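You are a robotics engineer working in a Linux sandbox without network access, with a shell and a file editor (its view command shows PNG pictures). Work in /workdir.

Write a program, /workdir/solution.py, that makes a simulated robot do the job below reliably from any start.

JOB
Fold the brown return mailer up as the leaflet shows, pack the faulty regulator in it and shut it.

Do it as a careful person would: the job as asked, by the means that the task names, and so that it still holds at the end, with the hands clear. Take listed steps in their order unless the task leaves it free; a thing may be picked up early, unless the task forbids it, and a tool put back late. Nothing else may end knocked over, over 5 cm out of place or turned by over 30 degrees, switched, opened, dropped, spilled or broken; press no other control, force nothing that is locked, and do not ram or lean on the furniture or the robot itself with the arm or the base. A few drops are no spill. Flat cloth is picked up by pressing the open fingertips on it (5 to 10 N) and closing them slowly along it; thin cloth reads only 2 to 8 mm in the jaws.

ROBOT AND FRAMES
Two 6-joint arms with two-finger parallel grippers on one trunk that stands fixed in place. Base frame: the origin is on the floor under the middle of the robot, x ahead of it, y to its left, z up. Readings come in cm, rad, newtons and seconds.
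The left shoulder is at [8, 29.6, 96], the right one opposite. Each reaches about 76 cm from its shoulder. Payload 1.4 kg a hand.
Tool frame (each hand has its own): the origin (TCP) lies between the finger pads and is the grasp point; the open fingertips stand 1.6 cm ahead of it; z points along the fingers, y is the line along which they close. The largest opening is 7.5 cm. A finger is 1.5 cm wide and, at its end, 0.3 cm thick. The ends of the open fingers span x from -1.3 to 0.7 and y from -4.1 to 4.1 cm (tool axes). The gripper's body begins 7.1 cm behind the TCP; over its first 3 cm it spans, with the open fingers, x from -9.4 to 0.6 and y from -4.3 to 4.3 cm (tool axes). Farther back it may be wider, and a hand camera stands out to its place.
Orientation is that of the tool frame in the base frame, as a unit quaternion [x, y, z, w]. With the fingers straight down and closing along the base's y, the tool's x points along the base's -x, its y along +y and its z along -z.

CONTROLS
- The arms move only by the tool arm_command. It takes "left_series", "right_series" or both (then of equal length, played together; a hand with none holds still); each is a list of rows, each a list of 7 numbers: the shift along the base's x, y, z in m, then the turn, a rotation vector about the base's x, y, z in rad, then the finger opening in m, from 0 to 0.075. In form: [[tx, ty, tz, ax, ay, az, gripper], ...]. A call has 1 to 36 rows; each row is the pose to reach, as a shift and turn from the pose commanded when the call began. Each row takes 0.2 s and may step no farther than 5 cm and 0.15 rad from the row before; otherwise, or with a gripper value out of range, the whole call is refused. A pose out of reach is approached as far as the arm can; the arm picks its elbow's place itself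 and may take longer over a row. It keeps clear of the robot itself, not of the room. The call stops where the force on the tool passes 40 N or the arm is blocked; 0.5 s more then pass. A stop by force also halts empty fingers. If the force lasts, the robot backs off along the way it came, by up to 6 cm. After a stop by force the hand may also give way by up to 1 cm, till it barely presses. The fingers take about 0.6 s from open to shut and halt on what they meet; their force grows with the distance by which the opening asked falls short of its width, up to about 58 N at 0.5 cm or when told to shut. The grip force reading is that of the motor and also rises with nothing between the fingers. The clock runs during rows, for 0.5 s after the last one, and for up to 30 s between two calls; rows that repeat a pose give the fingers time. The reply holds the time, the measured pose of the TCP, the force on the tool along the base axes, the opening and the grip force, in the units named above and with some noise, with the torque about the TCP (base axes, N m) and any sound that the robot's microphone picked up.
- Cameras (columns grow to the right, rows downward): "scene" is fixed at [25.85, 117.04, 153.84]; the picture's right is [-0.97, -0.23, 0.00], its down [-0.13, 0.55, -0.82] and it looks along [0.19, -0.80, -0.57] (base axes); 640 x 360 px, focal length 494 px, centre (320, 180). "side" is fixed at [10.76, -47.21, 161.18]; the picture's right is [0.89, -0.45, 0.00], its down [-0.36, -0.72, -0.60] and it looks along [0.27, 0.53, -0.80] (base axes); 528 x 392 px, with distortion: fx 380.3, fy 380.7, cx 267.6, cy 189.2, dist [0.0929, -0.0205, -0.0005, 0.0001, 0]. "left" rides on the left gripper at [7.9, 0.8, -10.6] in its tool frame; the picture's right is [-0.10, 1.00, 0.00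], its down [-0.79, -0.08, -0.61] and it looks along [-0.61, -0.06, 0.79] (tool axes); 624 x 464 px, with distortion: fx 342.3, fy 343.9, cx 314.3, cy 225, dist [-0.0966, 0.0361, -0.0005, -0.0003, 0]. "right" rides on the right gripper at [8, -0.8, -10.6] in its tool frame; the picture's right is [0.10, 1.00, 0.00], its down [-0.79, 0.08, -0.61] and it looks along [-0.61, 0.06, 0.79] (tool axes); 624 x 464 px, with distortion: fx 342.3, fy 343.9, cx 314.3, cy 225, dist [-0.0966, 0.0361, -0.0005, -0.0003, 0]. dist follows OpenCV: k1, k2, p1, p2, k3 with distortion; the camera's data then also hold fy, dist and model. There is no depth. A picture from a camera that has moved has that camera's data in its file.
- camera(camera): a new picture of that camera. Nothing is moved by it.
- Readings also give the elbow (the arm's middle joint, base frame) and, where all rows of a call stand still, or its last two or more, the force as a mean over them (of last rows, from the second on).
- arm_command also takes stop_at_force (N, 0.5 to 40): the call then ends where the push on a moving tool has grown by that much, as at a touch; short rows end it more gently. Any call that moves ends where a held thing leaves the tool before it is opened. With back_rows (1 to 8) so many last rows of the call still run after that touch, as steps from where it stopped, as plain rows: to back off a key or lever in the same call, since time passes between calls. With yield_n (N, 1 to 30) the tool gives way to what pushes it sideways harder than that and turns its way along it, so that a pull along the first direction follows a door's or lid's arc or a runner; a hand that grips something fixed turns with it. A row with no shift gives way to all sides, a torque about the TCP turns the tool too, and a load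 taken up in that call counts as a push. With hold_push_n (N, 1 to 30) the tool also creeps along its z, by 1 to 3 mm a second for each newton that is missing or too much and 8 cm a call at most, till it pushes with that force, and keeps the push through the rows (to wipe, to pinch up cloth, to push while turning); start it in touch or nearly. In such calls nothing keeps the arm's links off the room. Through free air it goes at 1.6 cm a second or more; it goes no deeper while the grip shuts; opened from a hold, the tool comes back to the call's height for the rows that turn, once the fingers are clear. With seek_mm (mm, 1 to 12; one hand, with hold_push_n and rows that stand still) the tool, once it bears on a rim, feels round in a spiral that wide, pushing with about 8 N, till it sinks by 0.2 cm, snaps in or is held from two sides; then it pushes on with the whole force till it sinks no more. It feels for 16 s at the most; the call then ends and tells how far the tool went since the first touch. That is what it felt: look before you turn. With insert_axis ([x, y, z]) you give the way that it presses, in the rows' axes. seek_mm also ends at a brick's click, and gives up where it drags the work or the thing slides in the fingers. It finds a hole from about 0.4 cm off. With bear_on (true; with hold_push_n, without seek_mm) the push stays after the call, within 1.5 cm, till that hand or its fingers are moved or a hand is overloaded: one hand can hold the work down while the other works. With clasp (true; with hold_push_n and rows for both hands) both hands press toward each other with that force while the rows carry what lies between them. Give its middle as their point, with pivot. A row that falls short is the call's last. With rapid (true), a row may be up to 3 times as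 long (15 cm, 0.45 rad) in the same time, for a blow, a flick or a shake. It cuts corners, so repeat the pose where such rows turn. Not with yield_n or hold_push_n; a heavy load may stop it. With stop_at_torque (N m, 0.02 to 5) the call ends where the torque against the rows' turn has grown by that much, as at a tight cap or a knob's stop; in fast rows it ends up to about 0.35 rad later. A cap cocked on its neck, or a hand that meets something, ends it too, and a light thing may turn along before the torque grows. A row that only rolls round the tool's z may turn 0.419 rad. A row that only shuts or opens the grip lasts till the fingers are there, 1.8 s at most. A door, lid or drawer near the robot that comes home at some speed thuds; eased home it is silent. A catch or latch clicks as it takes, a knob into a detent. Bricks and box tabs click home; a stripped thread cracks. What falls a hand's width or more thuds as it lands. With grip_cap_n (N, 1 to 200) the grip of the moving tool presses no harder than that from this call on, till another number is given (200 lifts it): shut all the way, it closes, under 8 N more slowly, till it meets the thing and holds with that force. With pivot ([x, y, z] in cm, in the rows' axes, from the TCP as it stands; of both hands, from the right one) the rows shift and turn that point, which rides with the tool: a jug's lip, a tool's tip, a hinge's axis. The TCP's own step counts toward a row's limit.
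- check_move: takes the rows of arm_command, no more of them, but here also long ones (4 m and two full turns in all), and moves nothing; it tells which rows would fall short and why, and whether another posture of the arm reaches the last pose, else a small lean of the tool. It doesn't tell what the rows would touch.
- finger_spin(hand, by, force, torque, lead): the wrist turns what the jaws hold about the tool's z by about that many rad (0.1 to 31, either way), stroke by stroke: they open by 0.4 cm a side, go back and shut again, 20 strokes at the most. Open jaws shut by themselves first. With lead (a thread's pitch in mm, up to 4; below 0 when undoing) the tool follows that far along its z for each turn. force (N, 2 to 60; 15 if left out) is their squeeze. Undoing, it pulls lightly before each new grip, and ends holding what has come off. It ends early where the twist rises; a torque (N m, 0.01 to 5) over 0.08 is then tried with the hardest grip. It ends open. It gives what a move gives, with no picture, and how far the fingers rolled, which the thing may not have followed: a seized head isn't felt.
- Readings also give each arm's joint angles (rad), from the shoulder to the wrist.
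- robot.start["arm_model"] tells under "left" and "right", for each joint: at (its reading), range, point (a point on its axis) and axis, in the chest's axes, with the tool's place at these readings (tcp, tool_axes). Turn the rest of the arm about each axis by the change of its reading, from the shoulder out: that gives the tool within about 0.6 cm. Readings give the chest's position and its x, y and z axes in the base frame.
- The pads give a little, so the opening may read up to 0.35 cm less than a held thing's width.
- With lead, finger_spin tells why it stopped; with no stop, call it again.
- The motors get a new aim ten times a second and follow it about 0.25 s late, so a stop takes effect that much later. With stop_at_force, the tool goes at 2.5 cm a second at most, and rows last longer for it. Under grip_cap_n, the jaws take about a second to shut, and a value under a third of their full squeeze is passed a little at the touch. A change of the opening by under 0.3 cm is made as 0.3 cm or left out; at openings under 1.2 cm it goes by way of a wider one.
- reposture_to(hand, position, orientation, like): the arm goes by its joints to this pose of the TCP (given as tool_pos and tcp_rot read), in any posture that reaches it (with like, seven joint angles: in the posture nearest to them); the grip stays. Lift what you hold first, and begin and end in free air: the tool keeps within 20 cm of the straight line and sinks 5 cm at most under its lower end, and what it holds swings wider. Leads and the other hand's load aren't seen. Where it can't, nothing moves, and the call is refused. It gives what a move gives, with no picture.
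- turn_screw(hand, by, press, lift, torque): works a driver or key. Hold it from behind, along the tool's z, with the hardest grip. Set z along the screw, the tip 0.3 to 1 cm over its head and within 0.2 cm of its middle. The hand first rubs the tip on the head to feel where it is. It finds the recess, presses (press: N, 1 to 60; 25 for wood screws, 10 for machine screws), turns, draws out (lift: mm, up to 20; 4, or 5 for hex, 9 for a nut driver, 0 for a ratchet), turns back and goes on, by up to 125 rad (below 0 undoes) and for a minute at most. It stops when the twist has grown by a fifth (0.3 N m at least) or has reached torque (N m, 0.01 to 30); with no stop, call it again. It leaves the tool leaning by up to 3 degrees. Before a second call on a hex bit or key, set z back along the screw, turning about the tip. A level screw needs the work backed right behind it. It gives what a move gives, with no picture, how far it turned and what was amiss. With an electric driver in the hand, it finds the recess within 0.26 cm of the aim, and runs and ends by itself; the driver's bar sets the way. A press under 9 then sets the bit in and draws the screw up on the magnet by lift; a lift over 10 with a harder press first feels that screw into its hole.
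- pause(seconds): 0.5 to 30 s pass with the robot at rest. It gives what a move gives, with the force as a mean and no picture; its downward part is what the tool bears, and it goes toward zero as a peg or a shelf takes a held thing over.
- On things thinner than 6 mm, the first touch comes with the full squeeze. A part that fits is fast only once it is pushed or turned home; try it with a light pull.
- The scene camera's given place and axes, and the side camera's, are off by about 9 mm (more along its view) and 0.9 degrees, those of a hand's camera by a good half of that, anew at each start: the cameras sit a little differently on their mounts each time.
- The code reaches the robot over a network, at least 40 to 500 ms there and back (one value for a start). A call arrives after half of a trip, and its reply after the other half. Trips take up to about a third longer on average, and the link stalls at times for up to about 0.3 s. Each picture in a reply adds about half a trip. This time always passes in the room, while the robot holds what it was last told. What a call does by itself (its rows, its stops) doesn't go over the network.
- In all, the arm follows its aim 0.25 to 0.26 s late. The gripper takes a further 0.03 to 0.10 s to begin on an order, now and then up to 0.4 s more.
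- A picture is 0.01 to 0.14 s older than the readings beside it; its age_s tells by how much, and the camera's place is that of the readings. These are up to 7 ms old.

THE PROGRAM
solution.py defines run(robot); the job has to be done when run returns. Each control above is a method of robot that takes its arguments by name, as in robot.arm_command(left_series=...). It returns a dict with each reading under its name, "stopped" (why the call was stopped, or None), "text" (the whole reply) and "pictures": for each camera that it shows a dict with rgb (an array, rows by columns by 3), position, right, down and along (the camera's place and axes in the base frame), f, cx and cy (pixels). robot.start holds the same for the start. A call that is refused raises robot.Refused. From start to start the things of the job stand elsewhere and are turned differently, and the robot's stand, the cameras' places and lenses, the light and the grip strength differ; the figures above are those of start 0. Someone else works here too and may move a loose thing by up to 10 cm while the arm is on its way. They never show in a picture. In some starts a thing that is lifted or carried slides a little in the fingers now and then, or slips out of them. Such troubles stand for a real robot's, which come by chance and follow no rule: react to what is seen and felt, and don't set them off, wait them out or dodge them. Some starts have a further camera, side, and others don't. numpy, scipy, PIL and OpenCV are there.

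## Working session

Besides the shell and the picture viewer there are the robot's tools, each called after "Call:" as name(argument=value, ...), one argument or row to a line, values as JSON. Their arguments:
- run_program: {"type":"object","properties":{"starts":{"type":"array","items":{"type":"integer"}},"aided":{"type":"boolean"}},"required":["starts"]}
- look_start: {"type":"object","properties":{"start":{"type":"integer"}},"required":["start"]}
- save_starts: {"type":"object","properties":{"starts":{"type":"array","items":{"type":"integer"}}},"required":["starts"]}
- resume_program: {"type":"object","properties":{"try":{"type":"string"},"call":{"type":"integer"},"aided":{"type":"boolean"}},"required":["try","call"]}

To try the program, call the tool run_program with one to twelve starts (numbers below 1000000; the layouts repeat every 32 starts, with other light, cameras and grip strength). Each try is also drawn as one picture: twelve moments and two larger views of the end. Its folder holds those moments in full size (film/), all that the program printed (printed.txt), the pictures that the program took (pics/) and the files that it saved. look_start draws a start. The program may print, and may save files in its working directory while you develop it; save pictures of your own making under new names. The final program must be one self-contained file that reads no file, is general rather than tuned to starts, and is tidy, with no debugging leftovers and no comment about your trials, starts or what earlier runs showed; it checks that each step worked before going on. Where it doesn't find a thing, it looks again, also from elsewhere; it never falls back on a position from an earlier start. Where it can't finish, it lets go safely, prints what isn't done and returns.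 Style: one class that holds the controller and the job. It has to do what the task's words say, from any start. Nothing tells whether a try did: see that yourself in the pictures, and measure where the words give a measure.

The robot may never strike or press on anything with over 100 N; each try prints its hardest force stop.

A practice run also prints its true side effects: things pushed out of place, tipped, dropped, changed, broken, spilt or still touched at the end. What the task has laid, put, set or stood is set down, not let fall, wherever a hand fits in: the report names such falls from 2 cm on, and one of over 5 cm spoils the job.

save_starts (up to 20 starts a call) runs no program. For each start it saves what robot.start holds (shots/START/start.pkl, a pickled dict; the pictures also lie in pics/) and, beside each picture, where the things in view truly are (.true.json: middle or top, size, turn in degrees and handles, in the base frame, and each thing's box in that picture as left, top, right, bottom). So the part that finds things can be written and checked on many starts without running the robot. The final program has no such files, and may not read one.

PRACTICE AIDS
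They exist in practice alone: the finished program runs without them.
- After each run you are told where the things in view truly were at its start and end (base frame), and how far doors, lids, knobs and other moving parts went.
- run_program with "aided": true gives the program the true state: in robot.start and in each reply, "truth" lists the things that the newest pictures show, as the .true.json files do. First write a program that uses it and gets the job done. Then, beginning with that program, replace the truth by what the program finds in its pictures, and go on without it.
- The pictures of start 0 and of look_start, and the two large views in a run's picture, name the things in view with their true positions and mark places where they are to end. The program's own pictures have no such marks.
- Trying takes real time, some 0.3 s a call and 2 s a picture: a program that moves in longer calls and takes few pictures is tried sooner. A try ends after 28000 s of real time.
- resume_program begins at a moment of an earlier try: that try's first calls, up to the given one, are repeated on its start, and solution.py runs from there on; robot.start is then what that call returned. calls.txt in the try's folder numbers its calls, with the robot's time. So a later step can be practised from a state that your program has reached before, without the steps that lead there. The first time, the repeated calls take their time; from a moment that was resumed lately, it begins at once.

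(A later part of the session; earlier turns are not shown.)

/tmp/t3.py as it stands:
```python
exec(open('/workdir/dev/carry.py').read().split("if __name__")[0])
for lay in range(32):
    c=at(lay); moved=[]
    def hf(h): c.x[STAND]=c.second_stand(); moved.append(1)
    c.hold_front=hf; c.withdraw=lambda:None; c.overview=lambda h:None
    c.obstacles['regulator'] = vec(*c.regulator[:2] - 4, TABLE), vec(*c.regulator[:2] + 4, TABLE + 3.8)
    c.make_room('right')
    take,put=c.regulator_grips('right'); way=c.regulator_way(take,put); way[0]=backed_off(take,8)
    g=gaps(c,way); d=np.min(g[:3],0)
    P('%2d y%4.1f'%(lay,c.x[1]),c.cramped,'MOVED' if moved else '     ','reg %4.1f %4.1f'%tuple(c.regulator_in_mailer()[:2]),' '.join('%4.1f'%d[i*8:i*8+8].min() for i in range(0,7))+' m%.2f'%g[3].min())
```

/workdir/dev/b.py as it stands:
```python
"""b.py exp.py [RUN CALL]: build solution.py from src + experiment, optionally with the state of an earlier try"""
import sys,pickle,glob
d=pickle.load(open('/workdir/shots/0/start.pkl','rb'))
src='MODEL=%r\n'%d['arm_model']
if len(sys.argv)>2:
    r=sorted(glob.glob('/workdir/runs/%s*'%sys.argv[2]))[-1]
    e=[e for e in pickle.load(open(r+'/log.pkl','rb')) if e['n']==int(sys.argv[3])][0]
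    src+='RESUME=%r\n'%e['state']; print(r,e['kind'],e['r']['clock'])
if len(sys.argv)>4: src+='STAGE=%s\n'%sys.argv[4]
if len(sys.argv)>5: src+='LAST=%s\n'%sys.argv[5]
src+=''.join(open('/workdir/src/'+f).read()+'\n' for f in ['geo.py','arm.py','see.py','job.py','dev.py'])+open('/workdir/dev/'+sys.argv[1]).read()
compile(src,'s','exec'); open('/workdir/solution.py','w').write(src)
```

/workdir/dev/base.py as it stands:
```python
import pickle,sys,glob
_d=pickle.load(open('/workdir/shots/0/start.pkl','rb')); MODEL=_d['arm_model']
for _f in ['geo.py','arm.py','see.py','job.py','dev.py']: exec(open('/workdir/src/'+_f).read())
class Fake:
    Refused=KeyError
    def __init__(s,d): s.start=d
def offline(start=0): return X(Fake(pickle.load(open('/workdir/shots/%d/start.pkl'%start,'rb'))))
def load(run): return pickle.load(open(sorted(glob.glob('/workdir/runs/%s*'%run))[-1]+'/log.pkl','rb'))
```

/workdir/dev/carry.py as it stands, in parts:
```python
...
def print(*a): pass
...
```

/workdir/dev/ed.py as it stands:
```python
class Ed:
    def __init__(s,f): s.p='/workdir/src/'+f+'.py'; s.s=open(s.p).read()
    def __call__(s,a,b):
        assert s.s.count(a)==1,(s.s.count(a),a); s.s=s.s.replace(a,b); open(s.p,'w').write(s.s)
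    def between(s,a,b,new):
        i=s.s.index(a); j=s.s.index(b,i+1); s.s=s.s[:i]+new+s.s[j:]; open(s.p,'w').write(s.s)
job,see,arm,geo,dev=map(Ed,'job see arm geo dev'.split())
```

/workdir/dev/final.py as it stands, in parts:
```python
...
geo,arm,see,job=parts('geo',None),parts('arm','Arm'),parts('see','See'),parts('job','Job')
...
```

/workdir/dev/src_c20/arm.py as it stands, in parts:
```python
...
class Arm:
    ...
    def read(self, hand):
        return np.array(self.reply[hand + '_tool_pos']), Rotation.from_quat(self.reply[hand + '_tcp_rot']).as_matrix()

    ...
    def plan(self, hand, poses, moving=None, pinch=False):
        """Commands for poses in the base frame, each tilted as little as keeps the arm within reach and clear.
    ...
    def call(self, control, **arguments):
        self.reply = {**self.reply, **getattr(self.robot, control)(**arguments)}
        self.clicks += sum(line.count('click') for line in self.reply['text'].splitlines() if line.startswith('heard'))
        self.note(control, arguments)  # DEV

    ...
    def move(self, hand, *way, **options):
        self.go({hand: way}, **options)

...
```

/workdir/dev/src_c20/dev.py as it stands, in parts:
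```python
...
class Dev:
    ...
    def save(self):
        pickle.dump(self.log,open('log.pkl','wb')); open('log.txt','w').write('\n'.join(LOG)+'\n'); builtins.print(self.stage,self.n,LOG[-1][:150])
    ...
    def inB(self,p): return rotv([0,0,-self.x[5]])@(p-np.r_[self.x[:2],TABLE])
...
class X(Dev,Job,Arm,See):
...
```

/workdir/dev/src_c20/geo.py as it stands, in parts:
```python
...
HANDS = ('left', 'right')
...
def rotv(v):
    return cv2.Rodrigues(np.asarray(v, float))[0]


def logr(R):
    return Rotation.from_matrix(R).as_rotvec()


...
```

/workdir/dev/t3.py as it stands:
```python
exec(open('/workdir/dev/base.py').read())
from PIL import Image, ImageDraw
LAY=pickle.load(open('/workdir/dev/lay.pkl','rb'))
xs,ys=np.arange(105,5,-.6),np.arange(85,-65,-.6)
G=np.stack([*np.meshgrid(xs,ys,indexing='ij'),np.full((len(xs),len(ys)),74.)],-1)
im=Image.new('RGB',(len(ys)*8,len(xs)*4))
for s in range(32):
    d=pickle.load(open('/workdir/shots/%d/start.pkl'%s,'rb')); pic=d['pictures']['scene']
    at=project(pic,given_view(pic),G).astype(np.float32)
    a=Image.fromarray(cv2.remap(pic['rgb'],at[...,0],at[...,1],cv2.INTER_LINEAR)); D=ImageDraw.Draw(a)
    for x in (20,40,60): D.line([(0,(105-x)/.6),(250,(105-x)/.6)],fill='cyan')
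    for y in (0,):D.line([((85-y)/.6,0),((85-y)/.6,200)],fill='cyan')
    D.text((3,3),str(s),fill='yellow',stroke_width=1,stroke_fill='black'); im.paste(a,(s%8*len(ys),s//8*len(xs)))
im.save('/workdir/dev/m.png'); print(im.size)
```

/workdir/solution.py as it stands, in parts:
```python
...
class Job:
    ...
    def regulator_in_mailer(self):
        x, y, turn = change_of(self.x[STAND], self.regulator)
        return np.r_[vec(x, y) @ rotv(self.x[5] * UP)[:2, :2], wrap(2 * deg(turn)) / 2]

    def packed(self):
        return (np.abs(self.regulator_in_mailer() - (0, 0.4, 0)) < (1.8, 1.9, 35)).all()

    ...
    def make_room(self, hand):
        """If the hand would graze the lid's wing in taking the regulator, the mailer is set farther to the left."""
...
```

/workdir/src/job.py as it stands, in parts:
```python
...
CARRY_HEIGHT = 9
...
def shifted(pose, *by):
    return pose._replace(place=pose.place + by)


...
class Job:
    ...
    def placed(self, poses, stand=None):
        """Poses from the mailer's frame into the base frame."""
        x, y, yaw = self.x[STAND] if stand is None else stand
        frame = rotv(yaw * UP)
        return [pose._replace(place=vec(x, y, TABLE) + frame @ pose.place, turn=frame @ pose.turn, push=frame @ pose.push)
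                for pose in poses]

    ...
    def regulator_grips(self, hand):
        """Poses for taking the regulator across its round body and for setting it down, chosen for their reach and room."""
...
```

```bash
cd /workdir; cp dev/final_174.py solution.py; for s in 215 212 202 199 192 183; do echo "--- $s"; awk '/^== 14/{f=1} /^== 15/{f=0} f' runs/176_start$s/log.txt | cut -c1-150; grep -c "Trouble\|not yet" runs/176_start$s/log.txt; grep "Trouble\|not yet\|leant" runs/176_start$s/log.txt | cut -c1-130; done
```

```text
--- 215
== 14 packing the regulator 275
#279 r (41.7 11.1 -83) err(-0.6 0.2 0.1) topL 93 innerL 86 | front=90 1027/4 92%192 s4 
#283 r (41.8 11.1 -84) err(-0.5 0.2 -0.0)  |  813/13 88%359 s4 f0.62
#289 reg [ 57.39  -7.74 135.85] [1.32 2.09] ([58.2, -8.5, 76.0], -45.0, 0)
   gap to lid 0.4
#292 r (41.7 11.1 -83) err(-0.6 0.2 0.2)  |  1112/3 94%150 s1 
   pinch 0.22
#297 l (40.8 16.9 -83) err(-0.8 0.3 0.4) t1  |  658/6 87%247 s3 f0.31
#301 r (40.9 16.8 -83) err(-0.7 0.1 -0.1)  | front=90 1151/4 89%189 s4 
#305 r (41.0 17.0 -83) err(-0.6 0.3 -0.2)  |  805/7 89%319 s4 f0.57
   beyond -6.5
   label [57.3  -7.99  2.35] [57.39 -7.74  2.37]
   plan right None tilt 4 margin 0.40 gap -0.3 7 9
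#310 shut w 5.12 tip [57.23 -7.74 74.94] F [ 0.6 -0.7  1.9] 
#312 over w 5.12 tip [40.39 16.47 76.51] F [-8.  -8.9 -1. ] 
  #313 ['the right forearm leant on something, up to 5 N']
#320 reg [41.01 17.66 75.37] [1.31 2.1 ] ([41.9, 17.5, 75.9], 77.0, 0)
#323 r (41.1 16.8 -83) err(-0.5 0.1 -0.1) tuck 18 |  762/12 90%305 s5 f0.62
0
  #313 ['the right forearm leant on something, up to 5 N']
--- 212
== 14 packing the regulator 276
#280 r (42.0 11.0 -85) err(0.1 -1.1 -2.2) topL 86 innerL 93 | front=90 747/16 92%236 s11 
#284 r (42.1 11.1 -84) err(0.2 -1.0 -1.8)  |  501/10 87%361 s5 f0.61
#290 reg [ 60.17 -13.48 123.36] [1.32 2.11] ([60.0, -11.6, 76.0], 126.0, 0)
   gap to lid -0.5
#293 r (41.8 11.1 -84) err(-0.1 -1.0 -1.6)  |  747/8 87%184 s2 
   pinch 0.21
#298 l (41.0 17.0 -83) err(0.4 -0.7 -1.6) t1  |  510/83 32%247 s6 f0.19
Trouble while packing the regulator: the mailer is not as expected
   at #298 pack>make_room>hold_front>overview
#302 r (40.9 16.7 -84) err(0.3 -1.1 -2.2)  | front=90 930/10 90%223 s8 
#306 l (41.0 16.8 -83) err(0.4 -1.0 -1.6)  |  437/4 79%352 s3 f0.61
#310 r (41.0 16.7 -83) err(0.4 -1.1 -1.5)  |  413/4 89%335 s2 f0.54
#316 reg [ 60.07 -13.35 124.97] [1.32 2.11] ([60.0, -11.6, 76.0], 126.0, 0)
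   beyond -6.4829847318569715
   label [ 60.15 -13.92   2.18] [ 60.07 -13.35   2.18]
   plan right None tilt 4 margin 0.20 gap -0.2 5 9
#321 shut w 5.1 tip [ 60.   -13.3   74.92] F [-7.6 -3.5 -0.5] 
#323 over w 5.1 tip [40.2  16.41 76.37] F [-7.7 -8.1 -0.4] 
  #324 ['the right forearm leant on something, up to 5 N']
  #325 ['the right forearm leant on something, up to 5 N']
#331 reg [40.73 17.37 78.85] [1.3  2.09] ([40.5, 17.9, 75.9], -99.0, 0)
#334 r (41.1 16.6 -83) err(0.6 -1.2 -1.6) lid -3 tuck 24 |  340/11 88%316 s8 f0.48
1
Trouble while packing the regulator: the mailer is not as expected
  #324 ['the right forearm leant on something, up to 5 N']
  #325 ['the right forearm leant on something, up to 5 N']
--- 202
== 14 packing the regulator 276
#280 r (41.4 11.3 -83) err(0.4 -0.1 -0.6) topL 93 innerL 86 | front=90 883/8 91%178 s5 
#284 r (41.7 11.3 -83) err(0.7 -0.1 -0.3)  |  668/4 86%332 s8 f0.59
#290 reg [ 50.6  -14.65 147.75] [1.27 2.05] ([50.1, -14.2, 76.0], 149.0, 0)
   gap to lid 3.7
   beyond -6.5
   label [ 50.75 -14.78   2.58] [ 50.6  -14.65   2.58]
   plan right None tilt 4 margin 0.60 gap -0.4 7 9
#295 shut w 5.08 tip [ 50.59 -14.53  74.92] F [3.4 3.  2. ] 
#297 over w 5.08 tip [41.06 11.1  76.47] F [-4.1 -3.1 -0.4] 
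#305 reg [42.19 11.83 95.21] [1.3  2.07] ([41.4, 11.2, 75.9], -84.0, 0)
#308 r (41.7 12.5 -85) err(0.6 -0.3 0.1) tuck 15 |  496/19 86%323 s29 f0.61
1
   not yet folding the crease "wingL" [82]
--- 199
== 14 packing the regulator 264
#268 r (41.7 11.2 -84) err(0.3 -0.8 -1.9) topL 92 innerL 87 | front=90 1029/16 89%270 s12 
#272 r (41.8 11.1 -84) err(0.4 -0.9 -1.8)  |  787/3 83%358 s5 f0.70
#278 reg [ 52.18 -14.97 153.79] [1.27 2.06] ([52.2, -13.7, 76.0], 155.0, 0)
   gap to lid 2.4
#281 r (41.6 11.1 -83) err(0.2 -0.9 -1.5)  |  1253/4 87%214 s4 
   pinch 0.23
#286 l (40.8 16.8 -82) err(0.2 -0.9 -1.2) t1  |  591/1 84%177 s4 f0.38
#290 r (40.9 16.7 -83) err(0.3 -1.0 -2.2)  | front=92 1236/8 95%253 s8 
#294 r (40.9 16.8 -83) err(0.3 -0.9 -1.9)  |  818/1 82%324 s11 f0.57
   beyond -6.5
   label [ 52.17 -15.42   2.65] [ 52.18 -14.97   2.68]
   plan right None tilt 4 margin 0.63 gap -0.7 7 9
#299 shut w 5.08 tip [ 52.16 -15.05  74.98] F [-4.  -3.7  1.4] 
#301 over w 5.06 tip [40.33 16.32 76.43] F [-0.5 -0.4  0.4] 
#309 reg [40.91 16.87 96.99] [1.35 2.12] ([40.4, 17.4, 75.9], -81.0, 0)
#312 r (39.9 16.7 -84) err(0.5 -0.9 -1.2) back 89 |  775/13 82%330 s19 f0.51
0
--- 192
== 14 packing the regulator 250
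#254 r (41.7 11.5 -84) err(-1.3 1.6 3.0) topL 93 | front=89 841/25 88%198 s3 
#258 r (41.9 11.3 -83) err(-1.1 1.4 3.1)  |  719/13 91%350 s4 f0.65
#264 reg [  49.79   -9.54 -147.03] [1.29 2.09] ([49.6, -11.9, 76.0], -152.0, 0)
   gap to lid 2.9
#267 r (41.9 11.3 -83) err(-1.1 1.4 3.2) innerL 86 |  1047/6 95%139 s1 
   pinch 0.22
#272 l (40.7 17.0 -83) err(-1.6 1.5 3.1)  |  654/17 91%241 s3 f0.27
#276 r (40.8 16.8 -83) err(-1.5 1.3 3.2)  | front=90 1098/17 95%175 s3 
#280 r (40.9 16.8 -83) err(-1.4 1.3 3.2)  |  713/13 92%317 s4 f0.58
   beyond -6.5
   label [49.73 -9.88 -2.63] [49.79 -9.54 -2.57]
   plan right None tilt 4 margin 0.96 gap -0.8 7 9
#285 shut w 5.07 tip [49.85 -9.63 74.91] F [-1.8  0.   2.6] 
#286 over w 5.07 tip [40.38 16.32 76.38] F [-2.2 -2.1  1.4] 
#294 reg [40.89 16.46 94.46] [1.3  2.08] ([42.1, 14.5, 75.9], -89.0, 0)
#297 r (40.0 16.7 -82) err(-1.2 1.1 3.2) back 89 |  696/27 93%305 s21 f0.48
0
--- 183
== 14 packing the regulator 288
#292 r (41.4 11.3 -83) err(-0.6 0.3 0.4) topL 92 innerL 88 | front=90 902/7 92%185 s3 
#296 r (41.6 11.2 -83) err(-0.4 0.2 0.3)  |  795/6 89%346 s5 f0.68
#302 reg [ 57.49  -7.79 135.47] [1.3  2.08] ([58.2, -8.5, 76.0], -45.0, 0)
   gap to lid 0.5
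#305 r (41.6 11.1 -83) err(-0.4 0.1 0.3)  |  1126/1 97%136 s1 
   pinch 0.22
#310 l (40.7 17.0 -83) err(-0.9 0.3 0.5) t1  |  664/5 89%213 s4 f0.32
#314 r (40.9 16.9 -83) err(-0.6 0.1 0.5)  | front=90 1125/0 93%183 s4 
#318 r (41.0 17.0 -83) err(-0.5 0.2 0.3)  |  792/6 89%321 s4 f0.63
   beyond -6.5
   label [57.42 -7.92  2.37] [57.49 -7.79  2.36]
   plan right None tilt 4 margin 0.38 gap -0.4 5 9
#323 shut w 5.11 tip [57.46 -7.81 75.05] F [-3.4 -1.5  0.9] 
#325 over w 5.07 tip [40.25 16.63 76.46] F [-5.2 -4.7  0.1] 
  #326 ['the right forearm leant on something, up to 6 N']
  #327 ['the right forearm leant on something, up to 6 N']
#333 reg [41.33 17.68 74.96] [1.35 2.15] ([41.9, 17.5, 75.9], 77.0, 0)
#336 r (41.0 17.0 -82) err(-0.6 0.2 0.7) tuck 24 |  755/17 89%320 s8 f0.59
0
  #326 ['the right forearm leant on something, up to 6 N']
  #327 ['the right forearm leant on something, up to 6 N']
```

```bash
cd /workdir; python3 - <<'E'
exec(open('dev/base.py').read())
from PIL import Image
ims=[]
for run,ns in (('176_start212',(298,306)),('176_start215',(297,))):
    log=load(run)
    for n in ns:
        e=[e for e in log if e['n']==n][0]; ims.append(np.array(e['pic']['rgb']))
Image.fromarray(np.hstack(ims).astype('uint8')).resize((1404,348)).save('/tmp/m.png')
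E
cat > dev/hook.py <<'E'
def run(robot):
    c=X(robot); hand='right'
    for h in HANDS:
        c.aim[h],c.opening[h]=c.read(h),c.reply[h+'_width']; c.adrift.add(h)
    c.opening[hand]=0; c.state=lambda:b''; c.obstacles.pop('regulator',None)
    def see(tag):
        r=c.reply
        for cam in ('scene','side'):
            c.call('camera',camera=cam)
        builtins.print(tag,[(t['centre'],t['yaw']) for t in c.truth if t['name']=='brown return mailer'],[t['now'] for t in c.truth if t['name'].endswith(('right lid wing','mailer lid'))],c.inB(c.read(hand)[0]))
        c.reply=r
    see('gripped')
    take,put=c.regulator_grips(hand); over=shifted(put,0,-1,CARRY_HEIGHT)
    way=[shifted(take,0,0,3)._replace(opening=0)]+c.placed([shifted(put,17,-1,3.1),shifted(over,17,0,0),over])
    way=c.plan(hand,way,None,True)
    c.move(hand,way[0],step=2.5,turn=0.1); see('lifted')
    (p0,R0,_),(p1,R1,_)=way[:2]
    for t in (0.25,0.5,0.75,1):
        c.move(hand,(p0+t*(p1-p0),rotv(t*logr(R1@R0.T))@R0,0),step=2.5,turn=0.1); see('via %.2f'%t)
    for w in way[2:]:
        c.move(hand,w,step=2.5,turn=0.1); see('on')
E
python3 dev/b.py hook.py 176_start215 289
```

```text
/workdir/runs/176_start215 pic 803.9
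```

View /tmp/m.png

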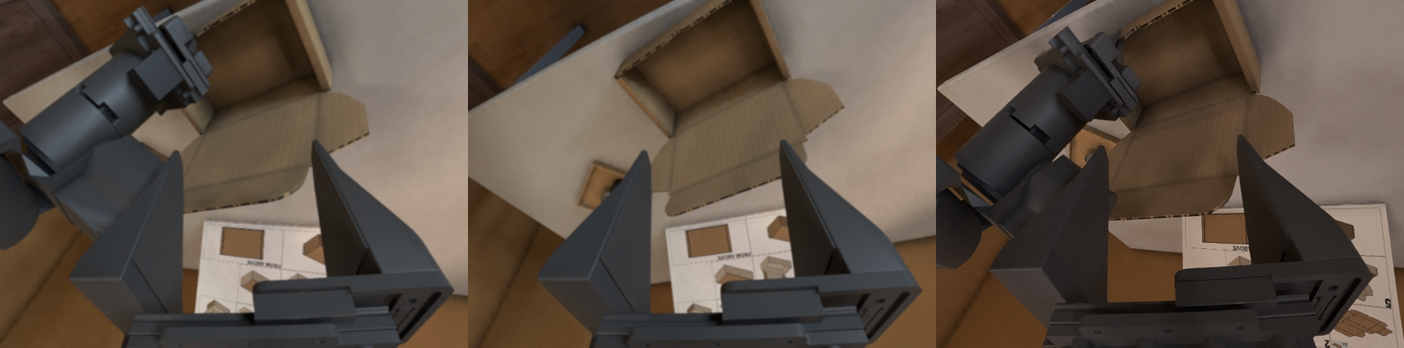

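Call:
resume_program(
  try="175_start215",
  call=292,
  aided=true,
)

```text
start 215: the program ran to its end; ended at 828 s after 23 calls; force stops 0; side effects: rp mailer right dust is still touched; rp regulator is still touched; picture: runs/177_start215/film.png
truly, at the start (base frame, cm): brown return mailer middle [49.2, 24.4, 74.1], turned -77.0 degrees; faulty regulator middle [58.2, -8.5, 76.0], turned -45.0 degrees; brown return mailer inside top [49.6, 24.5, 74.3], turned -77.0 degrees; brown return mailer left front ear middle [38.7, 33.8, 74.1], turned to -0.0 degrees (shut 90.0, open 0.0); brown return mailer front wall middle [41.1, 22.6, 74.1], turned to 0.0 degrees (shut 90.0, open 0.0); brown return mailer left outer wall middle [46.5, 36.1, 74.1], turned to -0.0 degrees (shut 90.0, open 0.0); brown return mailer left wall top middle [45.8, 39.0, 74.1], turned to 0.0 degrees (shut 90.0, open 0.0); brown return mailer left inner wall middle [45.2, 41.9, 74.1], turned to 0.0 degrees (shut 90.0, open 0.0); brown return mailer right front ear middle [43.8, 11.4, 74.1], turned to -0.0 degrees (shut 90.0, open 0.0); brown return mailer left back ear middle [54.6, 37.4, 74.1], turned to 0.0 degrees (shut 90.0, open 0.0); brown return mailer back wall middle [57.3, 26.3, 74.1], turned to -0.0 degrees (shut 90.0, open 0.0); brown return mailer right outer wall middle [51.8, 12.7, 74.1], turned to -0.0 degrees (shut 90.0, open 0.0); brown return mailer right wall top middle [52.5, 9.8, 74.1], turned to 0.0 degrees (shut 90.0, open 0.0); brown return mailer right back ear middle [59.7, 15.1, 74.1], turned to 0.0 degrees (shut 90.0, open 0.0); brown return mailer right inner wall middle [53.2, 7.0, 74.1], turned to 0.0 degrees (shut 90.0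, open 0.0); brown return mailer left lid wing middle [63.1, 38.0, 74.1], turned to 0.0 degrees (shut 90.0, open 0.0)
truly, at the end (base frame, cm): brown return mailer middle [38.9, 25.4, 74.1], turned -117.0 degrees; faulty regulator middle [40.9, 10.8, 83.9], turned 73.0 degrees; brown return mailer inside top [39.3, 25.2, 74.3], turned -117.0 degrees; brown return mailer right lid wing middle [39.5, 13.8, 85.1], turned to 0.4 degrees (shut 90.0, open 0.0); brown return mailer right back ear middle [37.7, 15.9, 76.7], turned to 89.5 degrees (shut 90.0, open 0.0); brown return mailer right wall top middle [34.9, 17.4, 79.5], turned to 89.6 degrees (shut 90.0, open 0.0); brown return mailer right outer wall middle [34.7, 17.1, 76.8], turned to 89.5 degrees (shut 90.0, open 0.0); brown return mailer right inner wall middle [35.0, 17.7, 76.9], turned to 89.7 degrees (shut 90.0, open 0.0); brown return mailer lid middle [44.1, 22.8, 84.9], turned to -0.8 degrees (shut 90.0, open 0.0); brown return mailer right front ear middle [32.0, 18.8, 76.7], turned to 89.5 degrees (shut 90.0, open 0.0); brown return mailer back wall middle [44.0, 22.9, 76.8], turned to 89.8 degrees (shut 90.0, open 0.0); brown return mailer tuck flap middle [43.4, 23.1, 92.6], turned to 21.7 degrees (shut 90.0, open 0.0); brown return mailer front wall middle [33.9, 28.0, 76.8], turned to 89.7 degrees (shut 90.0, open 0.0); brown return mailer left lid wing middle [48.6, 31.9, 85.1], turned to 0.2 degrees (shut 90.0, open 0.0); brown return mailer left back ear middle [45.8, 32.0, 76.7], turned to 89.5 degrees (shut 90.0, open 0.0); brown return mailer left wall top middle [43.0, 33.5, 79.4], turned to 93.1 degrees (shut 90.0, open 0.0)
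truly, parts that move: brown return mailer left front ear turns from 90 (shut) to 0 (open) degrees: -0 at the start, -0 to 167.4 on the way, 89.7 at the end; brown return mailer front wall turns from 90 (shut) to 0 (open) degrees: 0 at the start, 0 to 94.6 on the way, 89.7 at the end; brown return mailer left outer wall turns from 90 (shut) to 0 (open) degrees: -0 at the start, -0.2 to 90.5 on the way, 89.5 at the end; brown return mailer left wall top turns from 90 (shut) to 0 (open) degrees: 0 at the start, 0 to 99 on the way, 93.1 at the end; brown return mailer left inner wall turns from 90 (shut) to 0 (open) degrees: 0 at the start, 0 to 100.9 on the way, 86.1 at the end; brown return mailer right front ear turns from 90 (shut) to 0 (open) degrees: -0 at the start, -0 to 152.4 on the way, 89.5 at the end; brown return mailer left back ear turns from 90 (shut) to 0 (open) degrees: 0 at the start, -51.5 to 149.9 on the way, 89.5 at the end; brown return mailer back wall turns from 90 (shut) to 0 (open) degrees: -0 at the start, -0.1 to 152.5 on the way, 89.8 at the end
gripped [([42.1, 11.0, 74.1], -84.0)] [0.4, 0.2] [19.95 13.97  3.32]
lifted [([42.1, 11.0, 74.1], -84.0)] [0.4, 0.2] [20.09 13.43  5.26]
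via 0.25 [([42.1, 11.0, 74.1], -84.0)] [0.4, 0.2] [19.55  9.45  5.16]
via 0.50 [([42.1, 11.0, 74.1], -84.0)] [0.4, 0.2] [19.02  5.77  5.1 ]
via 0.75 [([39.9, 12.3, 74.1], -94.0)] [1.5, 1.5] [18.53  2.33  4.93]
via 1.00 [([38.3, 12.7, 74.1], -105.0)] [1.5, 1.9] [18.03 -1.36  4.74]
on [([38.3, 12.7, 74.1], -105.0)] [1.5, 1.9] [18.04 -1.41 10.65]
on [([38.9, 25.4, 74.1], -117.0)] [0.4, -0.8] [ 0.67 -1.45 11.11]
```

```bash
cd /workdir; python3 - <<'E'
exec(open('/workdir/dev/ed.py').read())
job("""            self.tray = self.regulator
            self.make_room(hand)
        if not self.packed():
""","""            self.tray = self.regulator
        if not self.packed():
            if self.regulator_in_mailer()[0] > 12:
                self.make_room(hand)
""")
job("self.cramped = (distance_to","self.cramped |= (distance_to")
job("If the hand would graze the lid's wing in taking the regulator, the mailer is set farther to the left.","If the hand could catch on the lid's wing in taking the regulator, the mailer is set farther to the left.")
E
python3 /tmp/t3.py | awk '$3=="True"'; python3 dev/final.py; cp solution.py dev/final_178.py; diff dev/final_174.py solution.py; rm -rf dev/src_c21; cp -r src dev/src_c21; python3 -m pyflakes solution.py 2>&1 | head
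```

```text
 0 y17.0 True MOVED reg 27.3  5.4  9.7  9.7  7.9  5.7  0.8  0.7 -0.1 m0.94
 7 y17.0 True MOVED reg 33.1  7.1  5.7  8.0  8.0  5.9  0.9  0.8 -0.1 m0.55
10 y17.0 True MOVED reg 32.5  5.5  4.6  7.6  7.5  5.9  0.7  0.6 -0.1 m0.48
15 y16.5 True       reg 22.9  7.0  2.0  2.5  3.1  5.5  0.5  0.5 -0.1 m0.86
20 y17.0 True MOVED reg 33.0 15.2  4.3  7.4  7.4  4.8  0.3  0.1  0.0 m0.41
23 y17.0 True MOVED reg 26.8 13.3  4.0  4.2  4.2  3.9  0.9  0.6  0.3 m0.21
1797 lines; longest 140 over 140: 0 unused: ['run', '__init__']
354c354
<         self.tray, self.regulator, self.fixed = None, None, []
---
>         self.tray, self.regulator, self.fixed, self.cramped = None, None, [], False
587c587
<         y = np.arange(11, 30)
---
>         y = np.arange(17 if self.cramped else 11, 30)
1013c1013
<             lift, across = 3, [shifted(put, 17, -1, 3.1), shifted(over, 17, 0, 0), over]
---
>             lift, across = 3, [shifted(put, 21, -1, 3.1), shifted(over, 17, 0, 0), over]
1023a1024,1025
>             if self.regulator_in_mailer()[0] > 12:
>                 self.make_room(hand)
1028a1031,1041
> 
>     def make_room(self, hand):
>         """If the hand could catch on the lid's wing in taking the regulator, the mailer is set farther to the left."""
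>         take = self.regulator_grips(hand)[0]
>         places = np.array([backed_off(take, by).place - take.turn @ TIP for by in (0, 4, 8)])
>         centres, radii = self.balls(hand, self.inverse(hand, places, np.array([take.turn] * 3))[0] + self.x[OFFSET[hand]], 7.5)
>         self.cramped |= (distance_to_panels(panel_frames(self.x), centres) - radii).min() < 3
>         if self.cramped and self.second_stand()[1] > self.x[1] + 2.4:
>             self.hold_front(hand)
>             self.withdraw()
>             self.overview(hand)
python3.13: No module named pyflakes
```

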